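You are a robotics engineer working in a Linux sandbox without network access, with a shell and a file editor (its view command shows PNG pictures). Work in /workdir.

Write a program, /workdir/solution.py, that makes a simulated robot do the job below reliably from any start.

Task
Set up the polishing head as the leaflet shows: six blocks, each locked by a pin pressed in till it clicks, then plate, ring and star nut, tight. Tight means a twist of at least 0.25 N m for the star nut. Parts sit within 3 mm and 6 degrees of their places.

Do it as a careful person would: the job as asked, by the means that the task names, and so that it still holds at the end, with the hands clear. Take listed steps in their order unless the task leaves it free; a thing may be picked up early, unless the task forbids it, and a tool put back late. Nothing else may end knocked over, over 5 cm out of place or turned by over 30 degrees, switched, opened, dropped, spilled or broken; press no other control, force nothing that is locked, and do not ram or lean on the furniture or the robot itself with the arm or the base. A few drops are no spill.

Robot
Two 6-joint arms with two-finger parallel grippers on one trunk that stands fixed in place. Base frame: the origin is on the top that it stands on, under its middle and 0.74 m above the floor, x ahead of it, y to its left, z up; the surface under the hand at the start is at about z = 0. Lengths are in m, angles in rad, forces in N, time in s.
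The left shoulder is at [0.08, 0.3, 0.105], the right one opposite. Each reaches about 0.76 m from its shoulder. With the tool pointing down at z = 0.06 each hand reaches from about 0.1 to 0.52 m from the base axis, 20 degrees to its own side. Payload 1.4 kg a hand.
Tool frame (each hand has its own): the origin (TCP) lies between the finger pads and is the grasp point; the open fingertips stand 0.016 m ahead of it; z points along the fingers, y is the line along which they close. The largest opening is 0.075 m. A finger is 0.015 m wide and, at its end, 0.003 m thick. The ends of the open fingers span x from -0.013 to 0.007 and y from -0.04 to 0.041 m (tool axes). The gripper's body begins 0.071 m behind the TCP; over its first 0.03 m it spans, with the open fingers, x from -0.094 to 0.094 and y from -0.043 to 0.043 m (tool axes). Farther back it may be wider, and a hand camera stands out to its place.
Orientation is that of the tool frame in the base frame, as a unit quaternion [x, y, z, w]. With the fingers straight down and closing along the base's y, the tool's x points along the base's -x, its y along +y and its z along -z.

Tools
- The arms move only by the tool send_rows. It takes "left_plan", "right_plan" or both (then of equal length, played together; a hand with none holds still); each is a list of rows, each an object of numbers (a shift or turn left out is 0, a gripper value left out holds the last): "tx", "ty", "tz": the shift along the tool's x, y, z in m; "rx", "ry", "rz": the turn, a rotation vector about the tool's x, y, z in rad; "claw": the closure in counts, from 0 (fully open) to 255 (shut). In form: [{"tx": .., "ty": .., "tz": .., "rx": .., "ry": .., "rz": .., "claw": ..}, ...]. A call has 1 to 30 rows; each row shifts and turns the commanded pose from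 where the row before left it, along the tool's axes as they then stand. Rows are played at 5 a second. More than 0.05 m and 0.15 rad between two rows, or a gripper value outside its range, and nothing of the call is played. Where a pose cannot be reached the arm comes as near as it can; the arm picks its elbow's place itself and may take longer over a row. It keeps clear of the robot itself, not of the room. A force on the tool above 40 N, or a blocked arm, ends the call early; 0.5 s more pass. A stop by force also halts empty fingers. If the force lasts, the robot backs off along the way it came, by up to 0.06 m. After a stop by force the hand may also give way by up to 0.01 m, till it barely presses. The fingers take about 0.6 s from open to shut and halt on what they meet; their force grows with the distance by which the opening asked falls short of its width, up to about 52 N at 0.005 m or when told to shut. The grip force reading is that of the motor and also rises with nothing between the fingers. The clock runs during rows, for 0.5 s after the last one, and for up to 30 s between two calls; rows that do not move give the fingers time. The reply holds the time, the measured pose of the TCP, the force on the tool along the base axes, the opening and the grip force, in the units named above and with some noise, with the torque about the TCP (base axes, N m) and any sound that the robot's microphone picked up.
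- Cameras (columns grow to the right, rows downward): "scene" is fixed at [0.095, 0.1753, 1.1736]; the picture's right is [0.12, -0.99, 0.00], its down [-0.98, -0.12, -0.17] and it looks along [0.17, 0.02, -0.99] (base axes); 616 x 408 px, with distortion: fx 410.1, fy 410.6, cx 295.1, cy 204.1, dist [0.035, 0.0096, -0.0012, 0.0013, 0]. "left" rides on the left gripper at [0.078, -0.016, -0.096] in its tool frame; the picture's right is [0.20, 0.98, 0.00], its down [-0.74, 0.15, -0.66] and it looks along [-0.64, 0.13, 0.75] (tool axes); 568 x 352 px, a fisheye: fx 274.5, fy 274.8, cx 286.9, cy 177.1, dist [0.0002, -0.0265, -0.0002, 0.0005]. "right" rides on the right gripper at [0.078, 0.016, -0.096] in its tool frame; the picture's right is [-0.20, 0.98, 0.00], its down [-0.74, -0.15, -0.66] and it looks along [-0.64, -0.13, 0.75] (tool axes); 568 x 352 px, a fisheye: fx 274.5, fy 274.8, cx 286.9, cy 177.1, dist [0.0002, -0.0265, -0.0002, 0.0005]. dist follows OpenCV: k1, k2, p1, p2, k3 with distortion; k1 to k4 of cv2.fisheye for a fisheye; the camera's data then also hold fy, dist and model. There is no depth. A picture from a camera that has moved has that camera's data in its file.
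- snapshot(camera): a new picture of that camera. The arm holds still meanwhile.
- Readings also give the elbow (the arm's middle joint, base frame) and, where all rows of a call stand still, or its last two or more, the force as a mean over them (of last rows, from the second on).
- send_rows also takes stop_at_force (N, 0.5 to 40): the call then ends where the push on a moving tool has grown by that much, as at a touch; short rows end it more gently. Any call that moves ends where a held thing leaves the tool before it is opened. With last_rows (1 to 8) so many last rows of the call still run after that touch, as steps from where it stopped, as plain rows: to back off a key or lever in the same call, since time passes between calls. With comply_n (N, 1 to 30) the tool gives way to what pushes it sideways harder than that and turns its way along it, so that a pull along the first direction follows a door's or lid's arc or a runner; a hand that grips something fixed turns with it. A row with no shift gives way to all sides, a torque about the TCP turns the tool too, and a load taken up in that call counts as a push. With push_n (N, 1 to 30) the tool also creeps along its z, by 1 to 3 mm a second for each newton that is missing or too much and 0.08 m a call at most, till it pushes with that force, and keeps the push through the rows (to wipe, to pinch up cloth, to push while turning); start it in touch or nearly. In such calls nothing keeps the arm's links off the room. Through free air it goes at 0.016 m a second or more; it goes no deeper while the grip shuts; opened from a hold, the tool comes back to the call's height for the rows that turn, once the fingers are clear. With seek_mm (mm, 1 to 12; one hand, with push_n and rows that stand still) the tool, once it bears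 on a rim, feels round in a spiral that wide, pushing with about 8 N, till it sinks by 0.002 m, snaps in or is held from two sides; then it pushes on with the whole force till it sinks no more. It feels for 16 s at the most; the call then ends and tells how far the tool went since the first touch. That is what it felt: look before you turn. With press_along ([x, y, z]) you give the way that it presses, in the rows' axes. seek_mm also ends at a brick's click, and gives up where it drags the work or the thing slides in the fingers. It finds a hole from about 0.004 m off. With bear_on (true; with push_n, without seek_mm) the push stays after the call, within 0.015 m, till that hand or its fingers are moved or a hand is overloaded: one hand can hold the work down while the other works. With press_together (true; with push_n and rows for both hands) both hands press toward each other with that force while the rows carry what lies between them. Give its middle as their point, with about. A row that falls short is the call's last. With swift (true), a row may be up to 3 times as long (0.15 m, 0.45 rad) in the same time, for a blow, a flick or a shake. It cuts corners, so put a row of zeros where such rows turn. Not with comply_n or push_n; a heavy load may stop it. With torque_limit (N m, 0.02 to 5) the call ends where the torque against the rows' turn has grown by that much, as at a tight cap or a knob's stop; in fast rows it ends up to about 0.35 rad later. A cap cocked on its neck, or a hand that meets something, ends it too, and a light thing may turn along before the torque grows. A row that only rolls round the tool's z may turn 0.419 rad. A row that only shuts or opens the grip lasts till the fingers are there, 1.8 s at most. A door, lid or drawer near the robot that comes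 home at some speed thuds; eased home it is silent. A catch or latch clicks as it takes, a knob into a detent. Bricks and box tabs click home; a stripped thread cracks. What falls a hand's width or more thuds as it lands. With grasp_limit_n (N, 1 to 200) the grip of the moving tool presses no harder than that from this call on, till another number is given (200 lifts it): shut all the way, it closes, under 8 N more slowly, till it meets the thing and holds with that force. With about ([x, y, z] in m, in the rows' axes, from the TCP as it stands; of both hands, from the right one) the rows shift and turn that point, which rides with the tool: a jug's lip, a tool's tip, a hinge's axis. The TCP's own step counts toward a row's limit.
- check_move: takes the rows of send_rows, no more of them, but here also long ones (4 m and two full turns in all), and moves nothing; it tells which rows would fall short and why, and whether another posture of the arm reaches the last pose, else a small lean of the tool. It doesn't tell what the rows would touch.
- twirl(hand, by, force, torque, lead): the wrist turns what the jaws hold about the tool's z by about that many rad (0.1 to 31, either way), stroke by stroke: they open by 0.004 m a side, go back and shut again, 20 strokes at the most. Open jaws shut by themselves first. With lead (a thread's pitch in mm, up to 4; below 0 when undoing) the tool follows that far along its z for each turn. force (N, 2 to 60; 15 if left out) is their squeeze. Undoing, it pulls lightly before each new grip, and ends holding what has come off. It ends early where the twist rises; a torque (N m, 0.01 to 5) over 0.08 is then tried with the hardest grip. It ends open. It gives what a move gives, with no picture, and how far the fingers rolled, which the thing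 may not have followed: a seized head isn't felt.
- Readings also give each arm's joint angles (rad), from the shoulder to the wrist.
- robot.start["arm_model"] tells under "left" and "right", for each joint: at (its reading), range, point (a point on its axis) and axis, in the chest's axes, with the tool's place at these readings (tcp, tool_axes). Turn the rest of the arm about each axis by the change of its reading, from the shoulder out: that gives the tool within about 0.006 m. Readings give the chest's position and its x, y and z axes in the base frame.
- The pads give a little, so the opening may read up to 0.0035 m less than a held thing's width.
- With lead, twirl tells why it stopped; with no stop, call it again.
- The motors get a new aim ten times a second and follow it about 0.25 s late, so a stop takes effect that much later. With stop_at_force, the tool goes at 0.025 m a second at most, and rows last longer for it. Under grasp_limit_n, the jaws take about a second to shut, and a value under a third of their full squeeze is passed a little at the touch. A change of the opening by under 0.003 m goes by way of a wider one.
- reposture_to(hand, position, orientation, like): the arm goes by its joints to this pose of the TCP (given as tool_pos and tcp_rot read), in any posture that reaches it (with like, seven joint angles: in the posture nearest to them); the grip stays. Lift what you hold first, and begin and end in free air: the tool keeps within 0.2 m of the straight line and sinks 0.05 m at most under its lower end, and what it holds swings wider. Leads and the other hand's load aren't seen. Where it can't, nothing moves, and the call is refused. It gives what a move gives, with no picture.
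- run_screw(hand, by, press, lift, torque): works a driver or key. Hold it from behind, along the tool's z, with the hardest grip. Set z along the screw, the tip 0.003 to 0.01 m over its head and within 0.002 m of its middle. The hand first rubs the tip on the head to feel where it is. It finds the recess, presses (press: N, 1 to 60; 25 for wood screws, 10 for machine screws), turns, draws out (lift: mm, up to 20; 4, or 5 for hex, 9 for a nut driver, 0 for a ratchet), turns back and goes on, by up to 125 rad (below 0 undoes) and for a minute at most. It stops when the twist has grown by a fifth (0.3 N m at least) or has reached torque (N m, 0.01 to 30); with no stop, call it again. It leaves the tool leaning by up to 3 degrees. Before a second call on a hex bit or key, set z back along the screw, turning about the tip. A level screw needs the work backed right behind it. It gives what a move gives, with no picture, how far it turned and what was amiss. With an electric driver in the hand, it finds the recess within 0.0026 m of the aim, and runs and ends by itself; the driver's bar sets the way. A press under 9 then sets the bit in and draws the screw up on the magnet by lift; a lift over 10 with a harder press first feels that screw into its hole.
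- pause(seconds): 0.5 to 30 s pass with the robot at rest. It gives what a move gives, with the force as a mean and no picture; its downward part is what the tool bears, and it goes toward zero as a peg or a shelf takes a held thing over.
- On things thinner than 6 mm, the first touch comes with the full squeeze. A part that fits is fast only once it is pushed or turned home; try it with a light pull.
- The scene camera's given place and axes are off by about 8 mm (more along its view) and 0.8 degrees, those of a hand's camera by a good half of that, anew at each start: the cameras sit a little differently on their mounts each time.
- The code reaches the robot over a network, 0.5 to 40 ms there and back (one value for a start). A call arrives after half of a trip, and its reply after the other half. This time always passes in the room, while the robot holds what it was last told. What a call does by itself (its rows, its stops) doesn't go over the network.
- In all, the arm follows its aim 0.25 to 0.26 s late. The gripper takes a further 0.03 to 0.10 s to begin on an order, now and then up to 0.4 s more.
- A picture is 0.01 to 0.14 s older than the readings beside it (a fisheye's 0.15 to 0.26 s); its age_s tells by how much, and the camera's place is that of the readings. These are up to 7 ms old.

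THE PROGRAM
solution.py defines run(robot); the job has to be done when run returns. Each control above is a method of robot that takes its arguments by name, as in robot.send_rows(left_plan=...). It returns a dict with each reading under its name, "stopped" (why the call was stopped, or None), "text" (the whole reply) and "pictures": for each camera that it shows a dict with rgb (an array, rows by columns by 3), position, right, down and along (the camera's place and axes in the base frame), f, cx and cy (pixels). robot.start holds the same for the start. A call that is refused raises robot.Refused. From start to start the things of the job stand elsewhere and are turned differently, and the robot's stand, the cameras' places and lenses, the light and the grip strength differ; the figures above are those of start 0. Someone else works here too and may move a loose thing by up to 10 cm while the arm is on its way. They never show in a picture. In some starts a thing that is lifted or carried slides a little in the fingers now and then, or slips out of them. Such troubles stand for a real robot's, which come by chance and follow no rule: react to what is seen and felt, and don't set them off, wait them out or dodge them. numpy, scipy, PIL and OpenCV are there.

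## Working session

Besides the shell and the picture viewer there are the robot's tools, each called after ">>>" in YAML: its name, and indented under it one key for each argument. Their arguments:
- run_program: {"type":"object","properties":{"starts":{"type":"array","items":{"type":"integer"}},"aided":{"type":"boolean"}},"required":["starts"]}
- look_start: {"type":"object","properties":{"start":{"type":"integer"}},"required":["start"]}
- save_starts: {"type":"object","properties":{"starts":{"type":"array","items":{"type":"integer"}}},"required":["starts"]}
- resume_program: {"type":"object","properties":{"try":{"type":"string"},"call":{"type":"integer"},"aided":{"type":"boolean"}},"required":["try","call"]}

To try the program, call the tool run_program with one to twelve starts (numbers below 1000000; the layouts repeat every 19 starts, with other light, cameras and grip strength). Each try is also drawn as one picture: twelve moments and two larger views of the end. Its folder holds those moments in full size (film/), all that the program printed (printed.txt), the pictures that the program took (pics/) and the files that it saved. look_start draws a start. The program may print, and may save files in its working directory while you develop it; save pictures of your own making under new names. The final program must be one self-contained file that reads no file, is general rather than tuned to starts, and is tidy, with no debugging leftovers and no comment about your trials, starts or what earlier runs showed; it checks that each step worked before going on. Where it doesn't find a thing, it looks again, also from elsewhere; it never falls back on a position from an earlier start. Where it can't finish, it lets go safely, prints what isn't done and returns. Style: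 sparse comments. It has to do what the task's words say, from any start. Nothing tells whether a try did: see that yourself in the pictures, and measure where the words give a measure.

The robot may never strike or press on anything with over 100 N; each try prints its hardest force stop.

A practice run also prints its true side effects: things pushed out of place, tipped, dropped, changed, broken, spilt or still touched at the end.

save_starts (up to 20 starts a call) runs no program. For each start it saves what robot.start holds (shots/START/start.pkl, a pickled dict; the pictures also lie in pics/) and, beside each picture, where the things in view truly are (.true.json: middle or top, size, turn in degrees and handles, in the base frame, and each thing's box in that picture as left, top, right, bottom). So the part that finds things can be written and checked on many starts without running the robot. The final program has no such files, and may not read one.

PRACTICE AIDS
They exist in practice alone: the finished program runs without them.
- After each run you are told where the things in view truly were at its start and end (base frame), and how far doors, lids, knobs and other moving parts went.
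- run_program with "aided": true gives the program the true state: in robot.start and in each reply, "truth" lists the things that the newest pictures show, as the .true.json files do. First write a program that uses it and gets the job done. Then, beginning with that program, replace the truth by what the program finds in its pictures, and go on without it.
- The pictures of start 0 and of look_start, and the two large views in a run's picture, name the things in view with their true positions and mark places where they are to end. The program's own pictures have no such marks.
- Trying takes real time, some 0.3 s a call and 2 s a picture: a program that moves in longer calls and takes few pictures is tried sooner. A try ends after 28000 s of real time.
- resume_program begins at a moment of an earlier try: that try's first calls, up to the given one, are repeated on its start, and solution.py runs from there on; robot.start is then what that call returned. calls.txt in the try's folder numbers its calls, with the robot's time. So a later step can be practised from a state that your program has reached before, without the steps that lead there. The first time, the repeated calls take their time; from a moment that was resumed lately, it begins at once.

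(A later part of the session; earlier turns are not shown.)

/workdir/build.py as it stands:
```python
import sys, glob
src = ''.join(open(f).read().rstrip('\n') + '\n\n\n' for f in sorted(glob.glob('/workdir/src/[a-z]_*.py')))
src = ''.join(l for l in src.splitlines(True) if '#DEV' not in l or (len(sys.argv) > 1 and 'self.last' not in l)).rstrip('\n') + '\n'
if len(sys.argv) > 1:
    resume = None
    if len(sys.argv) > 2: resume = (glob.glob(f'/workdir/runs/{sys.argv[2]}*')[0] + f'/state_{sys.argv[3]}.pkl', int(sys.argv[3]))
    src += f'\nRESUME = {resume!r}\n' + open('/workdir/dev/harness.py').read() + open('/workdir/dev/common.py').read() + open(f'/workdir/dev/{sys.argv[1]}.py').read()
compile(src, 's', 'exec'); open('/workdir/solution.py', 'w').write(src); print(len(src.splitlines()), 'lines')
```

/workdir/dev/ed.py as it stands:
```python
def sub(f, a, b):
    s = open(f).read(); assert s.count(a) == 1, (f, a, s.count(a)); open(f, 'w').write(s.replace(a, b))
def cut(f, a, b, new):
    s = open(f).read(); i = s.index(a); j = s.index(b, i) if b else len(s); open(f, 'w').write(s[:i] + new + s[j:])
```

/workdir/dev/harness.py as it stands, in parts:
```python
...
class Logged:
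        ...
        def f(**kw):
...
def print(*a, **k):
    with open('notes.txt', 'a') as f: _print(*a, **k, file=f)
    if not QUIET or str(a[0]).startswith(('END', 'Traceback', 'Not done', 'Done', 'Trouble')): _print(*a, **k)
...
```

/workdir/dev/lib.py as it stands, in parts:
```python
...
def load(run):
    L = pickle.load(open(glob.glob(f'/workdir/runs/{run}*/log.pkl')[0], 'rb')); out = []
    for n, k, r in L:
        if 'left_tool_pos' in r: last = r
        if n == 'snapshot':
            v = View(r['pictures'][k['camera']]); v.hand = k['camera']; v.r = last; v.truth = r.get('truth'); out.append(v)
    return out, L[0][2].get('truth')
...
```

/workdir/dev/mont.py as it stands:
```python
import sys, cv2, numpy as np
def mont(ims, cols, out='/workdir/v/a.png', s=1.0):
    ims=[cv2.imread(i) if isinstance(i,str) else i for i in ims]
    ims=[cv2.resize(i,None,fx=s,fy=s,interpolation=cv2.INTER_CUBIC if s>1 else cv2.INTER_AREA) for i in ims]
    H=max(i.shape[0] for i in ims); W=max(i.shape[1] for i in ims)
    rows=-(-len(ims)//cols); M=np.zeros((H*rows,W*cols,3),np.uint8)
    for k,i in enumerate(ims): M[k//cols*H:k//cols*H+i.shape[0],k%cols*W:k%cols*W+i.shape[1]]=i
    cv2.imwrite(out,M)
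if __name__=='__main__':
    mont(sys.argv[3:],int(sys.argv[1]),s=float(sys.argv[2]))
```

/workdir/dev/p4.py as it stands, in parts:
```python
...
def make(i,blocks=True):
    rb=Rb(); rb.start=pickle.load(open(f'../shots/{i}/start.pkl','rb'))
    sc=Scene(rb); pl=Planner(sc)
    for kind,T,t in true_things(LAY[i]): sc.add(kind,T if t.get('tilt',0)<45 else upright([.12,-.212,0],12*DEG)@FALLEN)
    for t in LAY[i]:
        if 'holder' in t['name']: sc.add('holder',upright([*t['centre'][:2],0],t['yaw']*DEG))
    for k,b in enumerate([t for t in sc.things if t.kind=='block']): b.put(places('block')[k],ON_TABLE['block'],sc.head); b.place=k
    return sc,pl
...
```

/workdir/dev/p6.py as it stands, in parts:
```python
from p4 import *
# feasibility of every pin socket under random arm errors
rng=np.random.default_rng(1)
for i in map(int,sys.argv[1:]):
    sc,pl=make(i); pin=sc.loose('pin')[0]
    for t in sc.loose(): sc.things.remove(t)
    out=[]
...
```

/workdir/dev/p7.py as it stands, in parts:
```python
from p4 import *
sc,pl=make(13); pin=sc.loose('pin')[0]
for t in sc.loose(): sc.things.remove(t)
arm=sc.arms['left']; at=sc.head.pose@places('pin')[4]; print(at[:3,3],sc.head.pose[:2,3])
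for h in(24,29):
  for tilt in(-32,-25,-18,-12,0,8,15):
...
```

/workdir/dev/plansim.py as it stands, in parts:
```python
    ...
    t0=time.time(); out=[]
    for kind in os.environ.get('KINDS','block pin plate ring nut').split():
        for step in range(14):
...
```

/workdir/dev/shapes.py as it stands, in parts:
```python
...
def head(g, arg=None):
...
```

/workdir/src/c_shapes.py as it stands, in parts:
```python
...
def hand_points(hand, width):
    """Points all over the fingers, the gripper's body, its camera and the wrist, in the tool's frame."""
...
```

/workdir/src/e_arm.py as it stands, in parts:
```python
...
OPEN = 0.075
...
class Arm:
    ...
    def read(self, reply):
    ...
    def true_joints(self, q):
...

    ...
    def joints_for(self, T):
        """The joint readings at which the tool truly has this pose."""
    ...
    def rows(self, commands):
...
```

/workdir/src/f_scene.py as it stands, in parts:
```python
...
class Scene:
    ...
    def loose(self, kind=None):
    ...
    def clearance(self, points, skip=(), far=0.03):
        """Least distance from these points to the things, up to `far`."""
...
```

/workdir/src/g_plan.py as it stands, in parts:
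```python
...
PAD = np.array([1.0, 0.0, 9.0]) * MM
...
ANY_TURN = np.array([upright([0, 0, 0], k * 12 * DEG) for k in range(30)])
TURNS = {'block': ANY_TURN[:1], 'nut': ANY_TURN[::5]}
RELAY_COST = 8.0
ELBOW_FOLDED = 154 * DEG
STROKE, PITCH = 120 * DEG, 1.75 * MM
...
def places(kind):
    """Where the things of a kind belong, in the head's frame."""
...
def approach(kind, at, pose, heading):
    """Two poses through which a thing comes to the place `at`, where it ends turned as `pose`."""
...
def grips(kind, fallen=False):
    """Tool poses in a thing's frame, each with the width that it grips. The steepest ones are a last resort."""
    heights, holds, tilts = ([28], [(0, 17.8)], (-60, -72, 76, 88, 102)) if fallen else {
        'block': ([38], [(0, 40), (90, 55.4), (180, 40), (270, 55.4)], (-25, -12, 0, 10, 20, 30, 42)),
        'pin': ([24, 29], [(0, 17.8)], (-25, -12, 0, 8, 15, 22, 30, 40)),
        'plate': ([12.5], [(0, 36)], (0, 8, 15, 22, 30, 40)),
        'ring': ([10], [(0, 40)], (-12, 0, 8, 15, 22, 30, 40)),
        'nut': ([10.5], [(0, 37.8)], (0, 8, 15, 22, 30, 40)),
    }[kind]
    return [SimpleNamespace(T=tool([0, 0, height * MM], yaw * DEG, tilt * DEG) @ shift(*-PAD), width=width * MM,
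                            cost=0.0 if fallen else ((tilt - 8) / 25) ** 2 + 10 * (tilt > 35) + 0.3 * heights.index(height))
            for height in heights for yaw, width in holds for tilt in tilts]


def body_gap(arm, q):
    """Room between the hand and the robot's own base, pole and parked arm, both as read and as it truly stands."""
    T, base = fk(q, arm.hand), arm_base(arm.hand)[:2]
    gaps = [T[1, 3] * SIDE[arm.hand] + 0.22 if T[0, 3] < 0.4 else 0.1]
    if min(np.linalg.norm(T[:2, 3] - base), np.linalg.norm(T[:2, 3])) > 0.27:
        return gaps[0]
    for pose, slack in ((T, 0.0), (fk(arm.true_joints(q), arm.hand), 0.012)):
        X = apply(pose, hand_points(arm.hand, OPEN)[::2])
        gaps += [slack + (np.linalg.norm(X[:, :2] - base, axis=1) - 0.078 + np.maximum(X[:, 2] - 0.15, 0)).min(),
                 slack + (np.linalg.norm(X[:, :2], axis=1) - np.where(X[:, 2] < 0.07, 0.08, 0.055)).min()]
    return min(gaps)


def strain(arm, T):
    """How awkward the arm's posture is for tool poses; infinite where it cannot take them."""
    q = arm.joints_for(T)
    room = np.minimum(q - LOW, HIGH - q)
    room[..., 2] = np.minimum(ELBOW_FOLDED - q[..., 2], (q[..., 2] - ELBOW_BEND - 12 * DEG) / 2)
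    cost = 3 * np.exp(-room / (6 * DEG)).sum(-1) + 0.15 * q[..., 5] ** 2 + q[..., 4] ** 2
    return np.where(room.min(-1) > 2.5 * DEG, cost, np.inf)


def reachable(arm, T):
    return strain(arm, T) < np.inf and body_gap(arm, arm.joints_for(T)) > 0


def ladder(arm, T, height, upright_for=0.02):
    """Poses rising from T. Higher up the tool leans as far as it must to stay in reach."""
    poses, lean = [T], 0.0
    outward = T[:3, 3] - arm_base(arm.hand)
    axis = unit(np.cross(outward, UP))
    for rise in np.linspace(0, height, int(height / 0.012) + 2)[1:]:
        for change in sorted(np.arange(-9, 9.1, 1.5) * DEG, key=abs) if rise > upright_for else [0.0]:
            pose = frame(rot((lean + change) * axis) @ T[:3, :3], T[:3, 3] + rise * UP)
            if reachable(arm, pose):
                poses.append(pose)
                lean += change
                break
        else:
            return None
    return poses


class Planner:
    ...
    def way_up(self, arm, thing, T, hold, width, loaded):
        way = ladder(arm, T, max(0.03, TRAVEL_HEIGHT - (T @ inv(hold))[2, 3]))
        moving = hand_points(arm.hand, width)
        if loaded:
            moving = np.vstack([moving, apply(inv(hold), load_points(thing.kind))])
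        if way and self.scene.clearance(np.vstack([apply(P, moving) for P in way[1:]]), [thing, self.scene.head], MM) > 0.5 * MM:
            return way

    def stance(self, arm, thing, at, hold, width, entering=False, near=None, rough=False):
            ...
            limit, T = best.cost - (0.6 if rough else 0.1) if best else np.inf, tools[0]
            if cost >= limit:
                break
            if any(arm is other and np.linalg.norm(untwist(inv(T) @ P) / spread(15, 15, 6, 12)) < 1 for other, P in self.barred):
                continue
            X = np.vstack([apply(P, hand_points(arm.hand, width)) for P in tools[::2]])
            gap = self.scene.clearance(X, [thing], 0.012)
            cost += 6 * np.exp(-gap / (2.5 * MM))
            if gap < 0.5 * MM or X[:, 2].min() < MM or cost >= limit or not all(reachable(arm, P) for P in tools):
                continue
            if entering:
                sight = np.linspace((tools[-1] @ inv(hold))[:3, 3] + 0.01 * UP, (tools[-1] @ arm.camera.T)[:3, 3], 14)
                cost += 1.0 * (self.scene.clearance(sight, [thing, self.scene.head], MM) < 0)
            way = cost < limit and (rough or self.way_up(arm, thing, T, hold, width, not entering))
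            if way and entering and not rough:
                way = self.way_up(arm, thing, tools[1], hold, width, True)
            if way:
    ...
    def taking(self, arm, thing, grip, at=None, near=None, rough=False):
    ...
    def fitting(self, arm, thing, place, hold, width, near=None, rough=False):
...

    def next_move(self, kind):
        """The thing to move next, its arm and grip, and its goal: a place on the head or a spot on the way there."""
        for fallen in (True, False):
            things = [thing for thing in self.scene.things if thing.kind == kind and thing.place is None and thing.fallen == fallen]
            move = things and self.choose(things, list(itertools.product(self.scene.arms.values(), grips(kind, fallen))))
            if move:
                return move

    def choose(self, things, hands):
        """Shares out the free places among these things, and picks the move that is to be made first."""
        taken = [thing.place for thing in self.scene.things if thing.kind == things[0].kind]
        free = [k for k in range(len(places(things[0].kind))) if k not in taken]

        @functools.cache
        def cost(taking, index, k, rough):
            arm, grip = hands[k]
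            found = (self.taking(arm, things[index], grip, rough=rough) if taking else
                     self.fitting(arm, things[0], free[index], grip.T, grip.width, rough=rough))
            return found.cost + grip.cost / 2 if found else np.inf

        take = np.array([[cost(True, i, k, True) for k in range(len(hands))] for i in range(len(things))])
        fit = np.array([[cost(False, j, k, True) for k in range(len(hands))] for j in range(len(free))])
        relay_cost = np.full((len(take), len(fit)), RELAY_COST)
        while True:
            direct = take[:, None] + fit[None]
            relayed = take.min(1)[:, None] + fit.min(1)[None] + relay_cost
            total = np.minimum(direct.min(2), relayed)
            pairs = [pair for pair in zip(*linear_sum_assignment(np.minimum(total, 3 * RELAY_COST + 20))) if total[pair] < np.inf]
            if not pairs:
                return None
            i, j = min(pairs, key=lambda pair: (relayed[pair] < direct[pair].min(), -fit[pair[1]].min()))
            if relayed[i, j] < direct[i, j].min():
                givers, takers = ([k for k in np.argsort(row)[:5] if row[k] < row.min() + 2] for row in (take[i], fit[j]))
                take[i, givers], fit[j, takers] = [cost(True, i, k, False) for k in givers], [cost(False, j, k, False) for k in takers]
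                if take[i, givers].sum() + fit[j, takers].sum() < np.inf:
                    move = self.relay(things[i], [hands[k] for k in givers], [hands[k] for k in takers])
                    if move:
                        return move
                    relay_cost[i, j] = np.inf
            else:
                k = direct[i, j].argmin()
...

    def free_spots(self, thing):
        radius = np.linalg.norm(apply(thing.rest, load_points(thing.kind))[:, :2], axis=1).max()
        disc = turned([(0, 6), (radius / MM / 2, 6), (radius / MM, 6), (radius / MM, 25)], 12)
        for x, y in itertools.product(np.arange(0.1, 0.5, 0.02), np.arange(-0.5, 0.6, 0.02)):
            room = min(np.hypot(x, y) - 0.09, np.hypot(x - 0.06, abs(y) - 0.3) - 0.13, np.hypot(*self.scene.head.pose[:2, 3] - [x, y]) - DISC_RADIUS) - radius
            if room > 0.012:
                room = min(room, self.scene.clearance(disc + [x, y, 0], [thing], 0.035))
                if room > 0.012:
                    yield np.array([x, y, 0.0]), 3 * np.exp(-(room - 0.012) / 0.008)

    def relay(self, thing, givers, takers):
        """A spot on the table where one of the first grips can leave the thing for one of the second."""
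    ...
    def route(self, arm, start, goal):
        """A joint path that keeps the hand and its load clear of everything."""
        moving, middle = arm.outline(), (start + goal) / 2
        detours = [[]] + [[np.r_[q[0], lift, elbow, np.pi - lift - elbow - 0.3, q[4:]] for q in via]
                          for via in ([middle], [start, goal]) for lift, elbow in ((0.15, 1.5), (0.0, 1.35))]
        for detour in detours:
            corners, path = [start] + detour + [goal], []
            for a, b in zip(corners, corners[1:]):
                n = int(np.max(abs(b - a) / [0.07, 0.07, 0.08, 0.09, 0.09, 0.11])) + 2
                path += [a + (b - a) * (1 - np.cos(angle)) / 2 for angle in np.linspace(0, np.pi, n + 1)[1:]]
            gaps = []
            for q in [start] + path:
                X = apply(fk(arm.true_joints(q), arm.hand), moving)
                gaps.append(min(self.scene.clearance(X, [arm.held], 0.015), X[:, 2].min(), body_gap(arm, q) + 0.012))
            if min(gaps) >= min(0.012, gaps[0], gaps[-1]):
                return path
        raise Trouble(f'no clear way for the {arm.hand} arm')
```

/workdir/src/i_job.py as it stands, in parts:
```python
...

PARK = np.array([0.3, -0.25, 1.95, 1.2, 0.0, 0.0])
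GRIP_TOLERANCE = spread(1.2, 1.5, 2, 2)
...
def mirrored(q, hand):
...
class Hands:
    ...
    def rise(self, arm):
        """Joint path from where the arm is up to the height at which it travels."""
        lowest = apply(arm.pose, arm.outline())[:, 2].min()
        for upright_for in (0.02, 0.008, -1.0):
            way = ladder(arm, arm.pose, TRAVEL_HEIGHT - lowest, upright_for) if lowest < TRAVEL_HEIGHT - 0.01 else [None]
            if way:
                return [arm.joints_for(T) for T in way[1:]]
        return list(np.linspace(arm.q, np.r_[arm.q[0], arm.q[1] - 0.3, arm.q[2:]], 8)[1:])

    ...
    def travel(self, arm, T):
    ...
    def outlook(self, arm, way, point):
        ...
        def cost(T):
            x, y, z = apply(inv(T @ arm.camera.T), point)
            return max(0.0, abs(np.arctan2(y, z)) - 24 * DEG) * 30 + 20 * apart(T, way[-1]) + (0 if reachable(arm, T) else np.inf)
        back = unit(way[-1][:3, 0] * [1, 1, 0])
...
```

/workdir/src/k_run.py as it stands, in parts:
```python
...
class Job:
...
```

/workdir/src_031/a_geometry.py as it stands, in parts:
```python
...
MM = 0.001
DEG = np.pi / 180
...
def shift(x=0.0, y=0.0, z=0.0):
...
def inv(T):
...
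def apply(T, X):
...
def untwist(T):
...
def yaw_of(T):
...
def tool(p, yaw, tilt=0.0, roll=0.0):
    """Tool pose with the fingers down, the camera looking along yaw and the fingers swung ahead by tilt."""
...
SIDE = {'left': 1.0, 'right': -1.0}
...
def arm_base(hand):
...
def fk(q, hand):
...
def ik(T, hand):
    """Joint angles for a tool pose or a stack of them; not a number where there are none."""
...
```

```bash
cat /tmp/a.txt /tmp/b.txt
```

```text
13 53s blL10:0.5/12 blL10:0.6/8 blL0:0.5/12 blL10:0.1/12 blL10:0.1/12 blL42>relay(0.36,0.50) blL10:0.4/8 piL12:2.4/3 piL0:0.8/9 piL15:0.6/7 piL15:0.6/7 piL0:0.5/9 piL8:0.4/8 plL22:0.3/8 riL22:0.8/5 nuL15:1.8/3
2 79s blL20:0.2/12 blL10:0.7/12 blL10:0.4/8 blL20:0.2/11 blL10:0.2/12 blL20:0.2/12 piR8:1.1/10 piR0:1.4/5 piL30:1.5/5 piR88>relay(0.20,-0.18) piL60:3.7/4 piR0:2.2/5 piR8:0.7/8 plR15:0.3/8 riR15:0.8/5 nuR8:1.6/4
3 76s blL10:0.3/12 blL20:0.2/11 blL10:0.2/12 blL10:0.3/12 blL10:0.1/12 blL25>relay(0.20,0.58) blL10:0.3/12 piL25:2.4/4 piL15:2.4/7 piL15:1.0/7 piR40:0.7/7 piL0:0.6/9 piL0:0.5/9 plL22:0.3/8 riR30:1.1/5 nuR8>relay(0.18,-0.02) nuL8:1.6/4
5 60s blL10:0.4/12 blL30:0.2/12 blL10:0.2/12 blL10:0.4/8 blL20:0.1/12 blL10:0.3/12 piL30:3.6/3 piL15:2.9/6 piR12:1.1/8 piL15:1.0/7 piL15:1.1/7 piL0:0.5/9 plL30:0.6/7 riR30:1.1/5 nuR8>relay(0.20,-0.02) nuL0:1.3/5
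7 68s blL10:0.4/12 blL10:0.4/12 blL20:0.2/11 blL20:0.2/12 blL10:0.4/12 blL20:0.1/12 piR25:2.5/4 piR12:2.1/6 piL15:1.5/7 piR0:1.5/5 piL8:1.2/8 piR30:1.0/5 plR22:0.6/8 riR22:1.0/5 nuR22:3.2/3
8 59s blL10:0.3/12 blL10:0.3/12 blL10:0.4/8 blL30:0.1/12 blL10:0.4/12 blL20:0.1/12 piL15:3.3/6 piL30:1.9/5 piL15:1.3/7 piR12:1.0/8 piL0:0.6/9 piR30:1.1/5 plR22:1.0/8 riR22:1.2/5 nuR30:3.3/3
9 60s blL10:0.3/12 blL20:0.2/11 blL10:0.2/12 blL10:0.4/8 blL10:0.3/12 blL10:0.2/12 piR25:2.2/5 piL22:3.1/4 piR12:1.1/6 piL15:1.0/7 piL15:0.8/7 piL8:0.8/10 plR22:0.6/8 riR22:1.0/5 nuR22:3.1/3
10 67s blL20:0.5/12 blL20:0.5/12 blL10:0.5/12 blL20:0.2/11 blL20:0.1/12 blL20:0.6/12 piL30:3.9/1 piR12:2.3/6 piL30:1.4/5 piL8:1.1/8 piR0:0.8/9 piR0:0.8/9 plR15:0.4/8 riR15:0.8/5 nuR8:1.8/4
11 55s blL20:0.4/12 blL20:0.3/12 blL20:0.3/12 blL20:0.2/11 blL20:0.2/12 blL10:0.6/8 piR25:3.6/4 piL22:4.1/4 piR12:1.4/8 piR0:1.2/9 piL30:1.7/5 piR30:1.0/5 plR22:0.6/8 riR22:1.0/5 nuR22:3.1/3
12 63s blL10:0.4/12 blL20:0.2/11 blL10:0.4/12 blL10:0.3/8 blL20:0.1/12 blL20:0.1/12 piL15:2.7/6 piR12:2.1/8 piL12:1.1/6 piL0:0.9/9 piL15:0.7/7 piR30:0.8/5 plR30:1.3/5 riR30:1.2/5 nuR8>relay(0.24,-0.04) nuL8:1.6/4
14 81s blL0:1.1/12 blL10:0.3/12 blL10:0.7/8 blL10:0.2/12 blL10:0.2/12 blL12>relay(0.34,0.42) blL10:0.1/12 piL15:1.3/7 piL8:0.7/10 piL15:0.6/7 piL15:0.6/7 piL0:0.5/9 **pin STUCK** plR30:0.6/7 riR30:0.9/5 nuR30:4.9/3
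15 61s blL10:0.3/12 blL20:0.2/11 blL20:0.2/12 blL10:0.2/12 blL10:0.2/12 blL10:0.2/12 piL12:2.4/4 piL15:2.4/7 piL15:1.2/7 piL15:0.9/7 piL8:0.8/10 piL0:0.5/9 plL22:0.3/8 riR30:1.3/5 nuR15>relay(0.20,0.02) nuL8:1.5/4
16 67s blL10:0.6/12 blL20:0.6/12 blL20:0.6/12 blR20:0.2/12 blL10:0.7/8 blL20:0.2/11 piR15:2.8/6 piR12:1.3/6 piR8:1.3/6 piR15:0.9/7 piL0:0.7/9 piR0:0.6/9 plR15:0.3/8 riR15:0.8/5 nuR8:1.6/4
17 73s blL25:0.6/12 blL20:0.2/11 blL10:0.2/12 blL10:0.3/12 blL10:0.3/12 blL10:0.1/12 piR25:2.8/4 piL15:2.4/7 piL15:1.0/7 piL8:0.7/10 piL15:0.9/7 piL0:0.6/9 plR22:0.8/8 riR22:1.1/5 nuR30:3.2/3
18 63s blL30:0.3/12 blL20:0.2/11 blL20:0.2/12 blL10:0.3/12 blL10:0.2/12 blL10:0.2/12 piL12:2.5/4 piL15:2.6/6 piL15:1.0/7 piL15:0.9/7 piR30:1.1/5 piL0:0.5/9 plL30:0.5/7 riR30:1.2/5 nuR15>relay(0.18,0.02) nuL0:1.4/5
0 60s blL10:0.3/12 blL10:0.7/8 blL10:0.3/12 blL10:0.4/8 blL0:0.4/12 blL10:0.2/12 piR25:2.6/5 piL15:2.5/7 piR12:1.0/8 piL15:0.9/7 piL8:0.8/10 piL0:0.6/9 plR30:0.9/7 riR30:1.0/5 nuR15>relay(0.16,0.02) nuL8:1.5/4
1 59s blL10:0.4/12 blL20:0.1/11 blL10:0.2/12 blL10:0.4/8 blL10:0.3/12 blL10:0.2/12 piL12:2.6/4 piL15:2.7/7 piR12:1.4/8 piL15:0.9/7 piL8:0.7/10 piL0:0.5/9 plR0>relay(0.16,-0.08) plL15:0.3/8 riR30:1.4/5 nuR15>relay(0.20,0.02) nuL0:1.3/5
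4 64s blL10:0.4/12 blL10:0.4/12 blL20:0.2/11 blL10:0.4/8 blL10:0.2/12 blL20:0.1/12 piL22:3.5/4 piL15:2.9/6 piL12:2.1/4 piR30:1.2/5 piR30:1.1/5 piL15:1.1/7 plL22:0.3/8 riR15>relay(0.22,0.00) riL15:0.8/5 nuR15>relay(0.22,0.00) nuL8:1.7/4
6 51s blL10:0.2/12 blL20:0.2/11 blL20:0.2/12 blL10:0.2/12 blL10:0.3/12 blL10:0.1/12 piR12:1.6/8 piR12:1.1/6 piR30:1.1/5 piL15:1.2/7 piL15:0.8/7 plR22:0.5/8 riR22:0.9/5 nuR22:2.6/3
```

```bash
cd /workdir/dev; (python3 p5.py 14 3 > /tmp/a.txt & python3 p5.py 3 3 > /tmp/b.txt; wait); cat /tmp/a.txt /tmp/b.txt
```

```text
[array([ 1.36,  0.14, -1.12, -1.38, -0.69,  0.33]), array([-1.51, -0.31, -0.24,  0.81,  0.32,  0.53])]
[ 0.1  -0.03] False right 4
[ 0.18 -0.1 ] False left 1
[ 0.32 -0.05] False left 3
[ 0.34 -0.28] False right 0
[ 0.33 -0.1 ] False left 2
[ 0.11 -0.1 ] False left 5
[array([ 1.36,  0.14, -1.12, -1.38, -0.69,  0.33]), array([-1.51, -0.31, -0.24,  0.81,  0.32,  0.53])]
[ 0.32 -0.15] False left 4
[ 0.26 -0.1 ] False left 1
[ 0.32 -0.09] False left 2
[ 0.09 -0.01] False right 0
[ 0.31 -0.04] False left 5
[ 0.18 -0.03] False left 3
```

```bash
cd /workdir/dev; cat >> p5.py <<'EOF'
if len(sys.argv)>3:
    sc,pl=make(int(sys.argv[1])); t=min(sc.loose('pin'),key=lambda t:t.T[0,3])
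    for arm in sc.arms.values(): print(t.T[:2,3],arm.hand,[(lambda f:f and float(round(f.cost,1)))(pl.taking(arm,t,g)) for g in grips('pin')])
EOF
(python3 p5.py 14 2 x > /tmp/a.txt & python3 p5.py 3 3 x | tail -2 > /tmp/b.txt; wait); cat /tmp/a.txt /tmp/b.txt
```

```text
[array([-3.49, -0.33, -1.87, -1.1 , -0.82, -0.47]), array([ 0.62,  1.56, -0.19,  2.05, -1.  ,  0.53])]
[ 0.18 -0.1 ] False left 1
[ 0.32 -0.05] False left 3
[ 0.33 -0.1 ] False left 0
[ 0.11 -0.1 ] False left 2
[ 0.1  -0.03] False left 5
left over [ 0.34 -0.28  0.  ]
left [None, None, None, None, None, None, None, None, None, None, None, None, None, None, None, None] [4] [[None, None, None, None, None, None, None, None, None, None, None, None, None, None, None, None]]
right [0.3, 0.2, 0.1, 0.1, 0.1, 0.1, 0.3, 0.7, 0.3, 0.2, 0.1, 0.1, 0.1, 0.1, 0.3, 0.7] [4] [[None, None, None, None, None, None, None, None, None, None, None, None, None, None, None, None]]
[ 0.1  -0.03] left [0.5, 0.5, 0.5, None, None, None, 1.1, 2.6, 0.5, 0.5, 0.5, 0.6, None, None, 1.1, 2.6]
[ 0.1  -0.03] right [0.4, None, None, None, None, None, 0.6, 0.8, 0.4, None, None, None, None, None, 0.6, 0.8]
[ 0.09 -0.01] left [None, None, None, None, None, None, None, None, None, None, None, None, None, None, None, None]
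[ 0.09 -0.01] right [None, None, None, None, None, None, None, 1.1, None, None, None, None, None, None, None, 1.1]
```

```bash
cd /workdir && python3 - <<'EOF'
exec(open('dev/ed.py').read())
G='src/g_plan.py'
sub(G,"10 * (tilt > 35)","20 * (tilt > 35)")
cut(G,"def body_gap(","def strain(",'''def body_gap(arm, q):
    """Room between the hand and the robot's own base, pole and parked arm, both as read and as it truly stands."""
    T, side = fk(q, arm.hand), SIDE[arm.hand]
    base = arm_base(arm.hand)[:2]
    if min(np.linalg.norm(T[:2, 3] - base), np.linalg.norm(T[:2, 3])) > 0.27 and side * T[1, 3] > -0.15:
        return 0.1
    gaps = []
    for pose, slack in ((T, 0.0), (fk(arm.true_joints(q), arm.hand), 0.012)):
        x, y, z = apply(pose, hand_points(arm.hand, OPEN)[::2]).T
        parked = np.clip(x, 0.06, 0.36)
        gaps += [slack + (np.hypot(x - base[0], y - base[1]) - 0.078 + np.maximum(z - 0.15, 0)).min(),
                 slack + (np.hypot(x, y) - np.where(z < 0.07, 0.08, 0.055)).min(),
                 slack + np.hypot(x - parked, side * y + 0.28 + 0.3 * parked).min() - 0.06]
    return min(gaps)


''')
EOF
cd dev; sed -i 's/make(13)/make(int(sys.argv[1]))/; s/for h in(24,29)/for h in(29,)/' p7.py; python3 p7.py 14; python3 p6.py 14 13 17 6
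```

```text
[0.18 0.21 0.03] [0.29 0.15]
29 -32 [(-7.0, 1.1, 1.0, -139.0, 2.0), (-15.0, 1.6, 1.2, 77.0, 0.0), (-15.0, 1.1, 1.2, 77.0, 2.0), (-16.0, 3.6, 1.2, -151.0, 0.0)]
29 -25 [(-7.0, 0.4, 0.9, -139.0, 2.0), (-12.0, 0.6, 0.9, -139.0, 0.0), (-14.0, 0.6, 1.1, 77.0, 0.0), (-14.0, 0.4, 1.1, 77.0, 2.0)]
29 -18 [(-5.0, 0.9, 0.9, -139.0, 0.0), (-13.0, 0.9, 1.0, 77.0, 0.0), (-14.0, 2.2, 1.1, -151.0, 0.0), (-19.0, 0.9, 1.1, -139.0, 3.0)]
29 -12 [(-4.0, 0.3, 0.8, -139.0, 0.0), (-11.0, 0.3, 1.0, 77.0, 0.0), (-13.0, 1.1, 1.0, -151.0, 0.0), (-19.0, 0.3, 1.0, -139.0, 3.0)]
29 0 [(-20.0, 0.7, 2.2, -163.0, 0.0)]
29 8 []
29 15 []
14 4 [0.18 0.21] [0.15 0.53] -- -- r40:13.6 -- -- r40:13.6
13 4 [0.2  0.33] [0.14 0.64] l-12:1.6 l-25:3.3 l-25:3.2 l-25:3.2 l-25:3.2 l-25:3.6
13 5 [0.19 0.2 ] [0.16 0.51] l0:0.9 l-12:1.3 l0:0.9 l0:0.9 l0:1.1 l0:0.9
17 4 [0.2  0.19] [0.18 0.51] r-25:3.4 l-12:2.9 r-25:3.6 l-12:2.9 l-12:2.9 l-25:3.5
6 4 [0.19 0.17] [0.18 0.49] l-12:3.1 r-25:3.0 l-12:3.1 r-25:3.3 r-25:3.2 l-25:3.3
```

```bash
cd /workdir && python3 - <<'EOF'
exec(open('dev/ed.py').read())
G='src/g_plan.py'
sub(G,"        parked = np.clip(x, 0.06, 0.36)\n","        parked = np.clip((x - side * y - 0.36) / 2, 0, 0.22)\n")
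sub(G,"np.hypot(x - parked, side * y + 0.28 + 0.3 * parked).min() - 0.06]","np.hypot(x - 0.06 - parked, side * y + 0.3 + parked).min() - 0.075]")
sub('src/i_job.py',"PARK = np.array([0.3,","PARK = np.array([np.pi / 4,")
EOF
cd dev; python3 p6.py 14 & python3 p5.py 3 3 | tail -8; wait
```

```text
14 4 [0.18 0.21] [0.15 0.53] -- -- r30:4.8 -- r30:4.9 r30:4.7
[ 0.26 -0.1 ] False left 1
[ 0.32 -0.09] False left 2
[ 0.32 -0.15] False right 0
[ 0.31 -0.04] False left 5
[ 0.18 -0.03] False left 3
  relay [ 0.09 -0.01] [('r', 40), ('r', 40)] [('l', -25), ('l', -25), ('r', 30), ('l', -12)] (array([ 0.4 , -0.46]), np.float64(0.3)) 2s
[ 0.09 -0.01] False right None
[ 0.4  -0.46] False right 4
```

```bash
cd /workdir && python3 - <<'EOF'
exec(open('dev/ed.py').read())
G='src/g_plan.py'
cut(G,"def body_gap(","def strain(",'''def body_gap(arm, q):
    """Room between the hand and the robot's bases, pole and parked hand, both as read and as it truly stands."""
    T = fk(q, arm.hand)
    if min(np.hypot(T[0, 3] - 0.06, abs(T[1, 3]) - 0.3), np.hypot(*T[:2, 3])) > 0.27:
        return 0.1
    gaps = []
    for pose, slack in ((T, 0.0), (fk(arm.true_joints(q), arm.hand), 0.012)):
        x, y, z = apply(pose, hand_points(arm.hand, OPEN)[::2]).T
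        gaps.append(slack + np.min([np.hypot(x - 0.06, abs(y) - 0.3) - 0.078 + np.maximum(z - 0.15, 0),
                                    np.hypot(x, y) - np.where(z < 0.07, 0.08, 0.055),
                                    np.hypot(x - 0.22, y + 0.46 * SIDE[arm.hand]) - 0.12]))
    return min(gaps)


''')
EOF
cd dev; python3 p6.py 14 & KINDS=pin python3 plansim.py 2 ; wait; python3 - <<'EOF'
from lib import *
q=mirrored(PARK,'right'); X=apply(fk(q,'right'),hand_points('right',OPEN)); print(X.min(0),X.max(0),np.hypot(X[:,0]-.22,X[:,1]+.46).max())
EOF
```

```text
14 4 [0.18 0.21] [0.15 0.53] -- -- r30:4.8 -- -- r30:4.7
2 19s piR15:0.1/12 piR8:0.1/12 piR8:0.1/12 piL22:0.3/7 piR15:0.1/12 **pin STUCK**
[ 0.127 -0.545  0.129] [ 0.305 -0.344  0.417] 0.13461984138093008
```

```bash
cd /workdir/dev; cat > p7.py <<'EOF'
from p4 import *
sc,pl=make(int(sys.argv[1])); pin=sc.loose('pin')[0]
for t in sc.loose(): sc.things.remove(t)
arm=sc.arms[sys.argv[2]]; at=sc.head.pose@places('pin')[int(sys.argv[3])]; print(at[:3,3],sc.head.pose[:2,3])
for h in(29,):
  for tilt in(-32,-25,-12,0,8,15,22,30,40):
    hold=tool([0,0,h*MM],0,tilt*DEG)@shift(*-PAD); poses=at@ANY_TURN; rows=[]
    for quarter in range(4):
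        heading=np.pi*0+np.arctan2(-hold[1,0],-hold[0,0])+quarter*np.pi/2
        tools=np.stack([poses,*approach('pin',at,poses,heading)],1)@hold; st=strain(arm,tools).max(1)
        for k in range(30):
            if st[k]<np.inf:
                X=np.vstack([apply(P,hand_points(arm.hand,.025)) for P in tools[k][::2]]); gap=sc.clearance(X,[pin],.012)
                bg=min(body_gap(arm,arm.joints_for(P)) for P in tools[k])
                if gap>0: rows.append((round(bg/MM),round(gap/MM,1),float(round(st[k],1)),round(np.degrees(yaw_of(poses[k]))),quarter,bool(pl.way_up(arm,pin,tools[k][0],hold,.025,False)),bool(pl.way_up(arm,pin,tools[k][1],hold,.025,True))))
    print(h,tilt,[tuple(map(float,r)) for r in sorted(rows,reverse=True)[:3]])
EOF
python3 p7.py 14 right 4
```

```text
[0.18 0.21 0.03] [0.29 0.15]
29 -32 [(-28.0, 4.0, 1.7, -163.0, 0.0, 0.0, 0.0), (-28.0, 1.5, 2.6, -163.0, 2.0, 0.0, 0.0), (-28.0, 1.3, 1.7, -163.0, 1.0, 0.0, 0.0)]
29 -25 [(-27.0, 4.3, 2.2, -163.0, 0.0, 0.0, 0.0), (-27.0, 1.8, 5.5, -163.0, 2.0, 0.0, 0.0), (-27.0, 1.7, 2.2, -163.0, 1.0, 0.0, 0.0)]
29 -12 []
29 0 []
29 8 []
29 15 []
29 22 []
29 30 [(-6.0, 1.3, 0.7, 41.0, 2.0, 0.0, 0.0), (-10.0, 0.0, 1.9, 29.0, 2.0, 0.0, 0.0)]
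29 40 [(-7.0, 2.6, 0.4, 41.0, 2.0, 0.0, 0.0), (-7.0, 0.3, 0.9, 41.0, 0.0, 0.0, 0.0), (-16.0, 2.1, 0.7, 29.0, 2.0, 0.0, 0.0)]
```

```bash
cd /workdir/dev; cat > x22.py <<'EOF'
def main(robot):
    job=Job(robot); hands=job.hands; L,R=job.arms; rng=np.random.default_rng(0); out=[]
    for arm,top,yaws in((R,tool([0.2,0.14,0.17],75*DEG,35*DEG),(40,110)),(L,tool([0.24,0.17,0.17],-30*DEG,0),(-150,80))):
        hands.travel(arm,top); n=0
        while n<110:
            T=tool([rng.uniform(.15,.2),rng.uniform(.19,.24),rng.uniform(.065,.095)],rng.uniform(*yaws)*DEG,rng.uniform(15,42)*DEG if arm is R else rng.uniform(-32,15)*DEG,rng.uniform(-10,10)*DEG)
            if strain(arm,T)==np.inf: continue
            q=ik(T,arm.hand); g=body_gap(arm,q)
            if not -0.035<g<0.006: continue
            n+=1; s=untwist(inv(arm.aim)@T)
            t=robot.check_move(**{arm.hand+'_plan':[dict(zip(('tx','ty','tz','rx','ry','rz'),s.tolist()))]})['text']
            out.append((arm.hand,T,q,g,t))
    pickle.dump(out,open('gaps.pkl','wb'))
QUIET=True
EOF
cd ..; python3 build.py x22
```

```text
1930 lines
```

>>> run_program:
  starts: [14]

```text
start 14: the program ran to its end; ended at 33 s after 232 calls; force stops 0; side effects: none; picture: runs/033_start14/film.png
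truly, at the start (base frame, m): polishing head middle [0.291, 0.147, 0.04], turned -91.0 degrees; abrasive block middle [0.207, 0.335, 0.029], turned 4.0 degrees; abrasive block middle [0.321, 0.416, 0.029], turned -69.0 degrees; abrasive block middle [0.154, 0.591, 0.029], turned 137.0 degrees; abrasive block middle [0.426, 0.37, 0.029], turned -59.0 degrees; abrasive block middle [0.443, 0.488, 0.029], turned 179.0 degrees; abrasive block middle [0.348, 0.616, 0.029], turned -136.0 degrees; clamp plate middle [0.437, -0.135, 0.008], turned -66.0 degrees; water ring middle [0.527, -0.247, 0.006], turned 157.0 degrees; lock pin middle [0.102, -0.031, 0.017], turned 29.0 degrees; lock pin middle [0.111, -0.1, 0.017], turned -28.0 degrees; lock pin middle [0.179, -0.097, 0.017], turned -176.0 degrees; lock pin middle [0.323, -0.048, 0.021], turned -88.0 degrees; lock pin middle [0.325, -0.102, 0.021], turned -88.0 degrees; lock pin middle [0.345, -0.275, 0.017], turned -166.0 degrees; star nut middle [0.407, -0.362, 0.008], turned -4.0 degrees
truly, at the end (base frame, m): polishing head middle [0.291, 0.147, 0.04], turned -91.0 degrees; abrasive block middle [0.207, 0.335, 0.029], turned 4.0 degrees; abrasive block middle [0.321, 0.416, 0.029], turned -69.0 degrees; abrasive block middle [0.154, 0.591, 0.029], turned 137.0 degrees; abrasive block middle [0.426, 0.37, 0.029], turned -59.0 degrees; abrasive block middle [0.443, 0.488, 0.029], turned 179.0 degrees; abrasive block middle [0.348, 0.616, 0.029], turned -136.0 degrees; clamp plate middle [0.437, -0.135, 0.008], turned -66.0 degrees; water ring middle [0.527, -0.247, 0.006], turned 157.0 degrees; lock pin middle [0.102, -0.031, 0.017], turned 29.0 degrees; lock pin middle [0.111, -0.1, 0.017], turned -28.0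 degrees; lock pin middle [0.179, -0.097, 0.017], turned -176.0 degrees; lock pin middle [0.323, -0.048, 0.021], turned -88.0 degrees; lock pin middle [0.325, -0.102, 0.021], turned -88.0 degrees; lock pin middle [0.345, -0.275, 0.017], turned -166.0 degrees; star nut middle [0.407, -0.362, 0.008], turned -4.0 degrees
END calls 232 sim 28.2 real 96 waiting 95
```

```bash
cd /workdir/dev; cat > g2.py <<'EOF'
from lib import *
O=pickle.load(open('../runs/033_start14/gaps.pkl','rb'))
for h in SIDE:
    R=sorted([o for o in O if o[0]==h],key=lambda o:o[3])
    print(h,' '.join('%d%s'%(o[3]/MM,'x' if 'short' in o[4] else '.') for o in R))
    print(set(l[:110].split('(')[-1].split(';')[0] for o in R for l in o[4].splitlines() if 'short' in l))
    for o in [o for o in R if 'short' in o[4]][-5:]+[o for o in R if 'short' not in o[4]][:5]:
        H=hand_points(h,OPEN); x,y,z=apply(o[1],H).T; d=np.hypot(x-.06,y-.3); k=(d+np.maximum(z-.15,0)).argmin()
        print('  ','x' if 'short' in o[4] else '.',round(o[3]/MM),(o[2]/DEG).round(),(H[k]/MM).round(),'d %.0f z %.0f'%(d[k]/MM,z[k]/MM))
EOF
python3 g2.py
```

```text
left -32. -32. -31. -30. -29. -28x -27x -27. -27. -27. -26. -26. -26. -25x -24x -23. -23x -23. -23. -22. -22. -18x -18x -18. -18. -18. -18. -17. -17. -17. -17. -17. -16. -15. -15. -14. -14. -13. -13. -12. -12. -12. -11. -10. -10. -9. -9. -9. -9. -8. -8. -8. -8. -8. -8. -7. -6. -6. -6. -5. -5. -5. -5. -5. -5. -5. -4. -4. -4. -4. -3. -3. -3. -3. -3. -2. -2. -1. -1. -1. -1. -1. 0. 0. 0. 0. 0. 0. 0. 0. 0. 1. 1. 1. 1. 1. 2. 2. 2. 2. 3. 3. 3. 3. 4. 5. 5. 5. 5. 5.
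{"row 1: the arm would meet the robot's body"}
   x -25 [ 17. -18. 142.  78. -24.  53.] [ -4.  67. -67.] d 53 z 141
   x -24 [ -5. -33. 141.  75.  -7.  77.] [-23.  64. -67.] d 54 z 138
   x -24 [-33. -35. 139.  73.  10.  76.] [  5.  68. -67.] d 53 z 139
   x -19 [-30. -33. 141.  75.  -1. 106.] [-70.  59. -67.] d 59 z 138
   x -19 [-10. -32. 140.  70.  -6.  45.] [  5.  68. -67.] d 55 z 135
   . -33 [-28. -13. 133.  72.  -5.  -2.] [ 96.   1. -78.] d 31 z 161
   . -32 [-48. -16. 132.  70.   2. -18.] [ 96. -33. -78.] d 38 z 158
   . -32 [-44. -27. 133.  67.  -2.   5.] [ 96.   1. -78.] d 37 z 152
   . -30 [-26. -21. 134.  62.  -1.   3.] [ 96.   1. -91.] d 47 z 151
   . -29 [-23. -28. 133.  69. -14. -36.] [ 96. -33. -78.] d 49 z 147
right -34x -32x -32x -31x -29x -27x -25. -24x -24x -23x -22. -21. -20. -20. -18. -18. -18. -15. -15. -15. -15. -15. -14. -14. -14. -14. -14. -14. -13. -12. -12. -12. -12. -11. -11. -10. -10. -9. -9. -9. -9. -9. -9. -9. -8. -8. -8. -8. -8. -7. -7. -6. -5. -4. -4. -4. -4. -3. -3. -3. -3. -3. -3. -2. -2. -2. -2. -2. -1. -1. -1. -1. -1. -1. -1. -1. 0. 0. 0. 0. 0. 0. 0. 0. 1. 1. 1. 1. 1. 1. 1. 1. 2. 2. 3. 3. 4. 4. 4. 4. 4. 4. 5. 5. 5. 5. 5. 5. 5. 5.
{'row 1: the arm would meet the other arm'}
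   x -30 [ 86.  42.  61.  45. -24. -19.] [-32.  63. -67.] d 48 z 150
   x -27 [81. 55. 37. 63. -7.  3.] [-63.  58. -62.] d 51 z 148
   x -25 [81. 41. 63. 43. -6.  2.] [-72.  54. -54.] d 52 z 151
   x -24 [ 86.  46.  50.  58. -26. -33.] [-13.  66. -67.] d 51 z 150
   x -23 [80. 50. 42. 59.  4. 18.] [-55.  50. -41.] d 55 z 149
   . -26 [ 84.  38.  73.  33. -22. -32.] [-23.  64. -67.] d 52 z 138
   . -22 [ 83.  37.  72.  33. -12.  -2.] [-57.  53. -50.] d 56 z 148
   . -21 [ 82.  52.  45.  61. -15. -26.] [-32.  63. -67.] d 56 z 137
   . -20 [ 83.  42.  60.  47. -15.  -5.] [-62.  55. -54.] d 57 z 150
   . -20 [ 82.  58.  31.  69. -22. -31.] [  5.  68. -67.] d 58 z 119
```

```bash
cd /workdir && python3 - <<'EOF'
exec(open('dev/ed.py').read())
G='src/g_plan.py'
sub(G,"def body_gap(arm, q):","def body_gap(arm, q, width):")
sub(G,"arm.hand), 0.012)):\n        x, y, z = apply(pose, hand_points(arm.hand, OPEN)[::2]).T","arm.hand), 0.008)):\n        x, y, z = apply(pose, hand_points(arm.hand, round(width, 3))[::2]).T")
sub(G,"- 0.078 + np.maximum(z - 0.15, 0)","- 0.074 + np.maximum(z - 0.15, 0)")
sub(G,"""def reachable(arm, T):
    return strain(arm, T) < np.inf and body_gap(arm, arm.joints_for(T)) > 0""","""def reachable(arm, T, width):
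    return strain(arm, T) < np.inf and body_gap(arm, arm.joints_for(T), width) > 0""")
sub(G,"def ladder(arm, T, height, upright_for=0.02):","def ladder(arm, T, width, height, upright_for=0.02):")
sub(G,"if reachable(arm, pose):","if reachable(arm, pose, width):")
sub(G,"way = ladder(arm, T, max(","way = ladder(arm, T, width, max(")
sub(G,"all(reachable(arm, P) for P in tools)","all(reachable(arm, P, width) for P in tools)")
sub(G,"body_gap(arm, q) + 0.012","body_gap(arm, q, arm.width) + 0.012")
J='src/i_job.py'
sub(J,"ladder(arm, arm.pose, TRAVEL","ladder(arm, arm.pose, arm.width, TRAVEL")
sub(J,"reachable(arm, T) else","reachable(arm, T, arm.width) else")
EOF
cd dev; sed -i 's/body_gap(arm,arm.joints_for(P))/body_gap(arm,arm.joints_for(P),.025)/' p7.py;  (python3 p6.py 14 13; python3 p7.py 14 left 4;  python3 p7.py 14 right 4 | tail -3) & KINDS=pin python3 plansim.py 2 ; wait
```

```text
14 4 [0.18 0.21] [0.15 0.53] r30:4.8 r30:4.8 r30:4.8 r30:4.8 r30:4.9 r-25:4.0
2 19s piR15:0.1/12 piR8:0.1/12 piR8:0.1/12 piL22:0.3/7 piR15:0.1/12 **pin STUCK**
13 4 [0.2  0.33] [0.14 0.64] l-12:1.5 l-12:1.6 l-12:1.7 l-12:1.6 l-12:2.0 l-12:1.7
13 5 [0.19 0.2 ] [0.16 0.51] l0:0.9 l0:1.1 l0:0.9 l0:0.9 l0:1.1 l0:0.9
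[0.18 0.21 0.03] [0.29 0.15]
29 -32 [(11.0, 1.6, 1.2, 77.0, 0.0, 0.0, 0.0), (11.0, 1.1, 1.2, 77.0, 2.0, 0.0, 0.0), (9.0, 1.1, 1.0, -139.0, 2.0, 0.0, 0.0)]
29 -25 [(22.0, 0.4, 0.9, -139.0, 2.0, 1.0, 0.0), (12.0, 0.6, 1.1, 77.0, 0.0, 0.0, 0.0), (12.0, 0.4, 1.1, 77.0, 2.0, 0.0, 0.0)]
29 -12 [(25.0, 0.3, 0.8, -139.0, 0.0, 1.0, 1.0), (17.0, 0.3, 1.0, 77.0, 0.0, 1.0, 1.0), (14.0, 1.1, 1.0, -151.0, 0.0, 1.0, 1.0)]
29 0 [(-1.0, 0.7, 2.2, -163.0, 0.0, 1.0, 1.0)]
29 8 []
29 15 []
29 22 [(24.0, 0.3, 2.0, 41.0, 2.0, 1.0, 1.0), (17.0, 0.3, 1.4, -103.0, 2.0, 1.0, 1.0), (3.0, 0.3, 1.1, 41.0, 1.0, 1.0, 1.0)]
29 30 [(16.0, 1.3, 2.7, -103.0, 2.0, 1.0, 0.0), (15.0, 0.0, 2.3, 29.0, 2.0, 1.0, 1.0), (3.0, 1.3, 1.7, 41.0, 1.0, 0.0, 0.0)]
29 40 [(10.0, 0.3, 2.5, -103.0, 0.0, 0.0, 0.0), (-2.0, 2.1, 4.6, -91.0, 2.0, 0.0, 0.0), (-4.0, 2.3, 3.9, 17.0, 2.0, 1.0, 0.0)]
29 22 []
29 30 [(23.0, 1.3, 0.7, 41.0, 2.0, 1.0, 1.0), (15.0, 0.0, 1.9, 29.0, 2.0, 1.0, 0.0)]
29 40 [(21.0, 2.6, 0.4, 41.0, 2.0, 1.0, 1.0), (21.0, 0.3, 0.9, 41.0, 0.0, 1.0, 1.0), (8.0, 2.1, 0.7, 29.0, 2.0, 1.0, 1.0)]
```

```bash
cd /workdir && python3 - <<'EOF'
exec(open('dev/ed.py').read())
G='src/g_plan.py'
cut(G,"    def next_move(self, kind):","    def free_spots(",'''    def next_move(self, kind):
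        """The thing to move next, its arm and grip, and its goal: a place on the head or a spot on the way there.

        The free places are shared out among all the things first. Rough costs are checked only where they matter."""
        things = [thing for thing in self.scene.things if thing.kind == kind and thing.place is None]
        if not things:
            return None
        taken = [thing.place for thing in self.scene.things if thing.kind == kind]
        free = [k for k in range(len(places(kind))) if k not in taken]
        hands = [(arm, grip) for arm in self.scene.arms.values() for fallen in {thing.fallen for thing in things} for grip in grips(kind, fallen)]
        unsuited = np.array([[0.0 if grip.fallen == thing.fallen else np.inf for _, grip in hands] for thing in things])

        @functools.cache
        def cost(taking, index, k, rough):
            arm, grip = hands[k]
            if taking:
                found = not unsuited[index, k] and self.taking(arm, things[index], grip, rough=rough)
            else:
                found = self.fitting(arm, things[0], free[index], grip.T, grip.width, rough=rough)
            return found.cost + grip.cost / 2 if found else np.inf

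        take = np.array([[cost(True, i, k, True) for k in range(len(hands))] for i in range(len(things))])
        fit = np.array([[cost(False, j, k, True) for k in range(len(hands))] for j in range(len(free))])
        relay_cost = np.full((len(take), len(fit)), RELAY_COST)
        while True:
            entry = unsuited[:, None] + fit[None]
            direct = take[:, None] + entry
            relayed = take.min(1)[:, None] + entry.min(2) + relay_cost
            total = np.minimum(direct.min(2), relayed)
            shares = linear_sum_assignment(np.minimum(total, HOPELESS + np.minimum(entry.min(2), HOPELESS)))
            pairs = [pair for pair in zip(*shares) if total[pair] < np.inf]
            if not pairs:
                return None
            i, j = min(pairs, key=lambda pair: (not things[pair[0]].fallen, relayed[pair] < direct[pair].min(), -entry[pair].min()))
            if relayed[i, j] < direct[i, j].min():
                givers, takers = ([k for k in np.argsort(row)[:5] if row[k] < row.min() + 2] for row in (take[i], entry[i, j]))
                take[i, givers], fit[j, takers] = [cost(True, i, k, False) for k in givers], [cost(False, j, k, False) for k in takers]
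                if take[i, givers].sum() + fit[j, takers].sum() < np.inf:
                    move = self.relay(things[i], [hands[k] for k in givers], [hands[k] for k in takers])
                    if move:
                        return move
                    relay_cost[i, j] = np.inf
            else:
                k = direct[i, j].argmin()
                take[i, k], fit[j, k] = cost(True, i, k, False), cost(False, j, k, False)
                if take[i, k] + fit[j, k] < direct[i, j, k] + 0.3:
                    return SimpleNamespace(thing=things[i], arm=hands[k][0], grip=hands[k][1], place=free[j], spot=None)

''')
sub(G,"RELAY_COST = 8.0\n","RELAY_COST, HOPELESS = 8.0, 50.0\n")
sub(G,"@ shift(*-PAD), width=width * MM,\n","@ shift(*-PAD), width=width * MM, fallen=fallen,\n")
EOF
cd dev; sed -i "s/^    for kind in os.environ/    if 'KINDS' in os.environ:\n        for k,b in enumerate([t for t in sc.things if t.kind=='block']): b.put(places('block')[k],ON_TABLE['block'],sc.head); b.place=k\n    for kind in os.environ/" plansim.py; (KINDS=pin python3 plansim.py 2 2 2 14 13 3 > /tmp/a.txt & TOPPLE=1 KINDS=pin python3 plansim.py 0 1 4 5 7 9 > /tmp/b.txt; wait); cat /tmp/a.txt /tmp/b.txt
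```

```text
2 86s piL22:3.0/4 piR88>relay(0.12,-0.12) piL60:1.8/8 piR8:1.6/6 piR0:1.4/5 piR8:0.8/8 piR0:2.3/5
2 89s piR102>relay(0.12,-0.12) piL60:1.9/8 piL22:3.0/4 piR8:1.1/10 piR0:1.4/5 piR0:2.2/5 piR8:0.7/8
2 88s piR102>relay(0.44,-0.46) piR60:3.5/4 piR22:3.7/4 piR0:1.4/5 piL30:1.5/5 piR30:1.5/5 piR8:0.7/8
14 52s piL12:2.6/4 piL15:1.0/7 piR0:1.8/5 piL8:0.6/10 piL15:0.6/7 piL15:0.5/7
13 41s piL0:2.0/5 piL0:1.0/9 piL15:0.7/7 piL15:0.6/7 piL0:0.5/9 piL8:0.5/8
3 42s piL25:2.2/4 piL15:2.5/7 piL15:1.0/7 piL15:0.9/7 piR30:1.1/5 piL0:0.5/9
0 59s piL15:2.4/7 piR12:1.1/8 piL15:0.8/7 piL8:0.8/10 piR12:1.4/6 **pin STUCK**
1 55s piL15:2.7/7 piR12:1.4/8 piL15:1.1/7 piL8:0.8/10 piL0:0.5/9 **pin STUCK**
4 56s piL22:3.5/4 piL15:2.9/6 piL30:1.9/5 piR12:1.2/8 piL0:0.6/9 **pin STUCK**
5 59s piL15:3.0/6 piR12:1.0/8 piL15:1.1/7 piL15:1.2/7 piL0:0.5/9 **pin STUCK**
7 59s piR25:2.5/4 piL30:2.0/5 piL15:1.2/7 piR12:0.8/8 piL0:0.6/9 **pin STUCK**
9 62s piR12:3.0/6 piR12:2.3/6 piR12:1.1/6 piL15:0.7/7 piL15:0.9/7 **pin STUCK**
```

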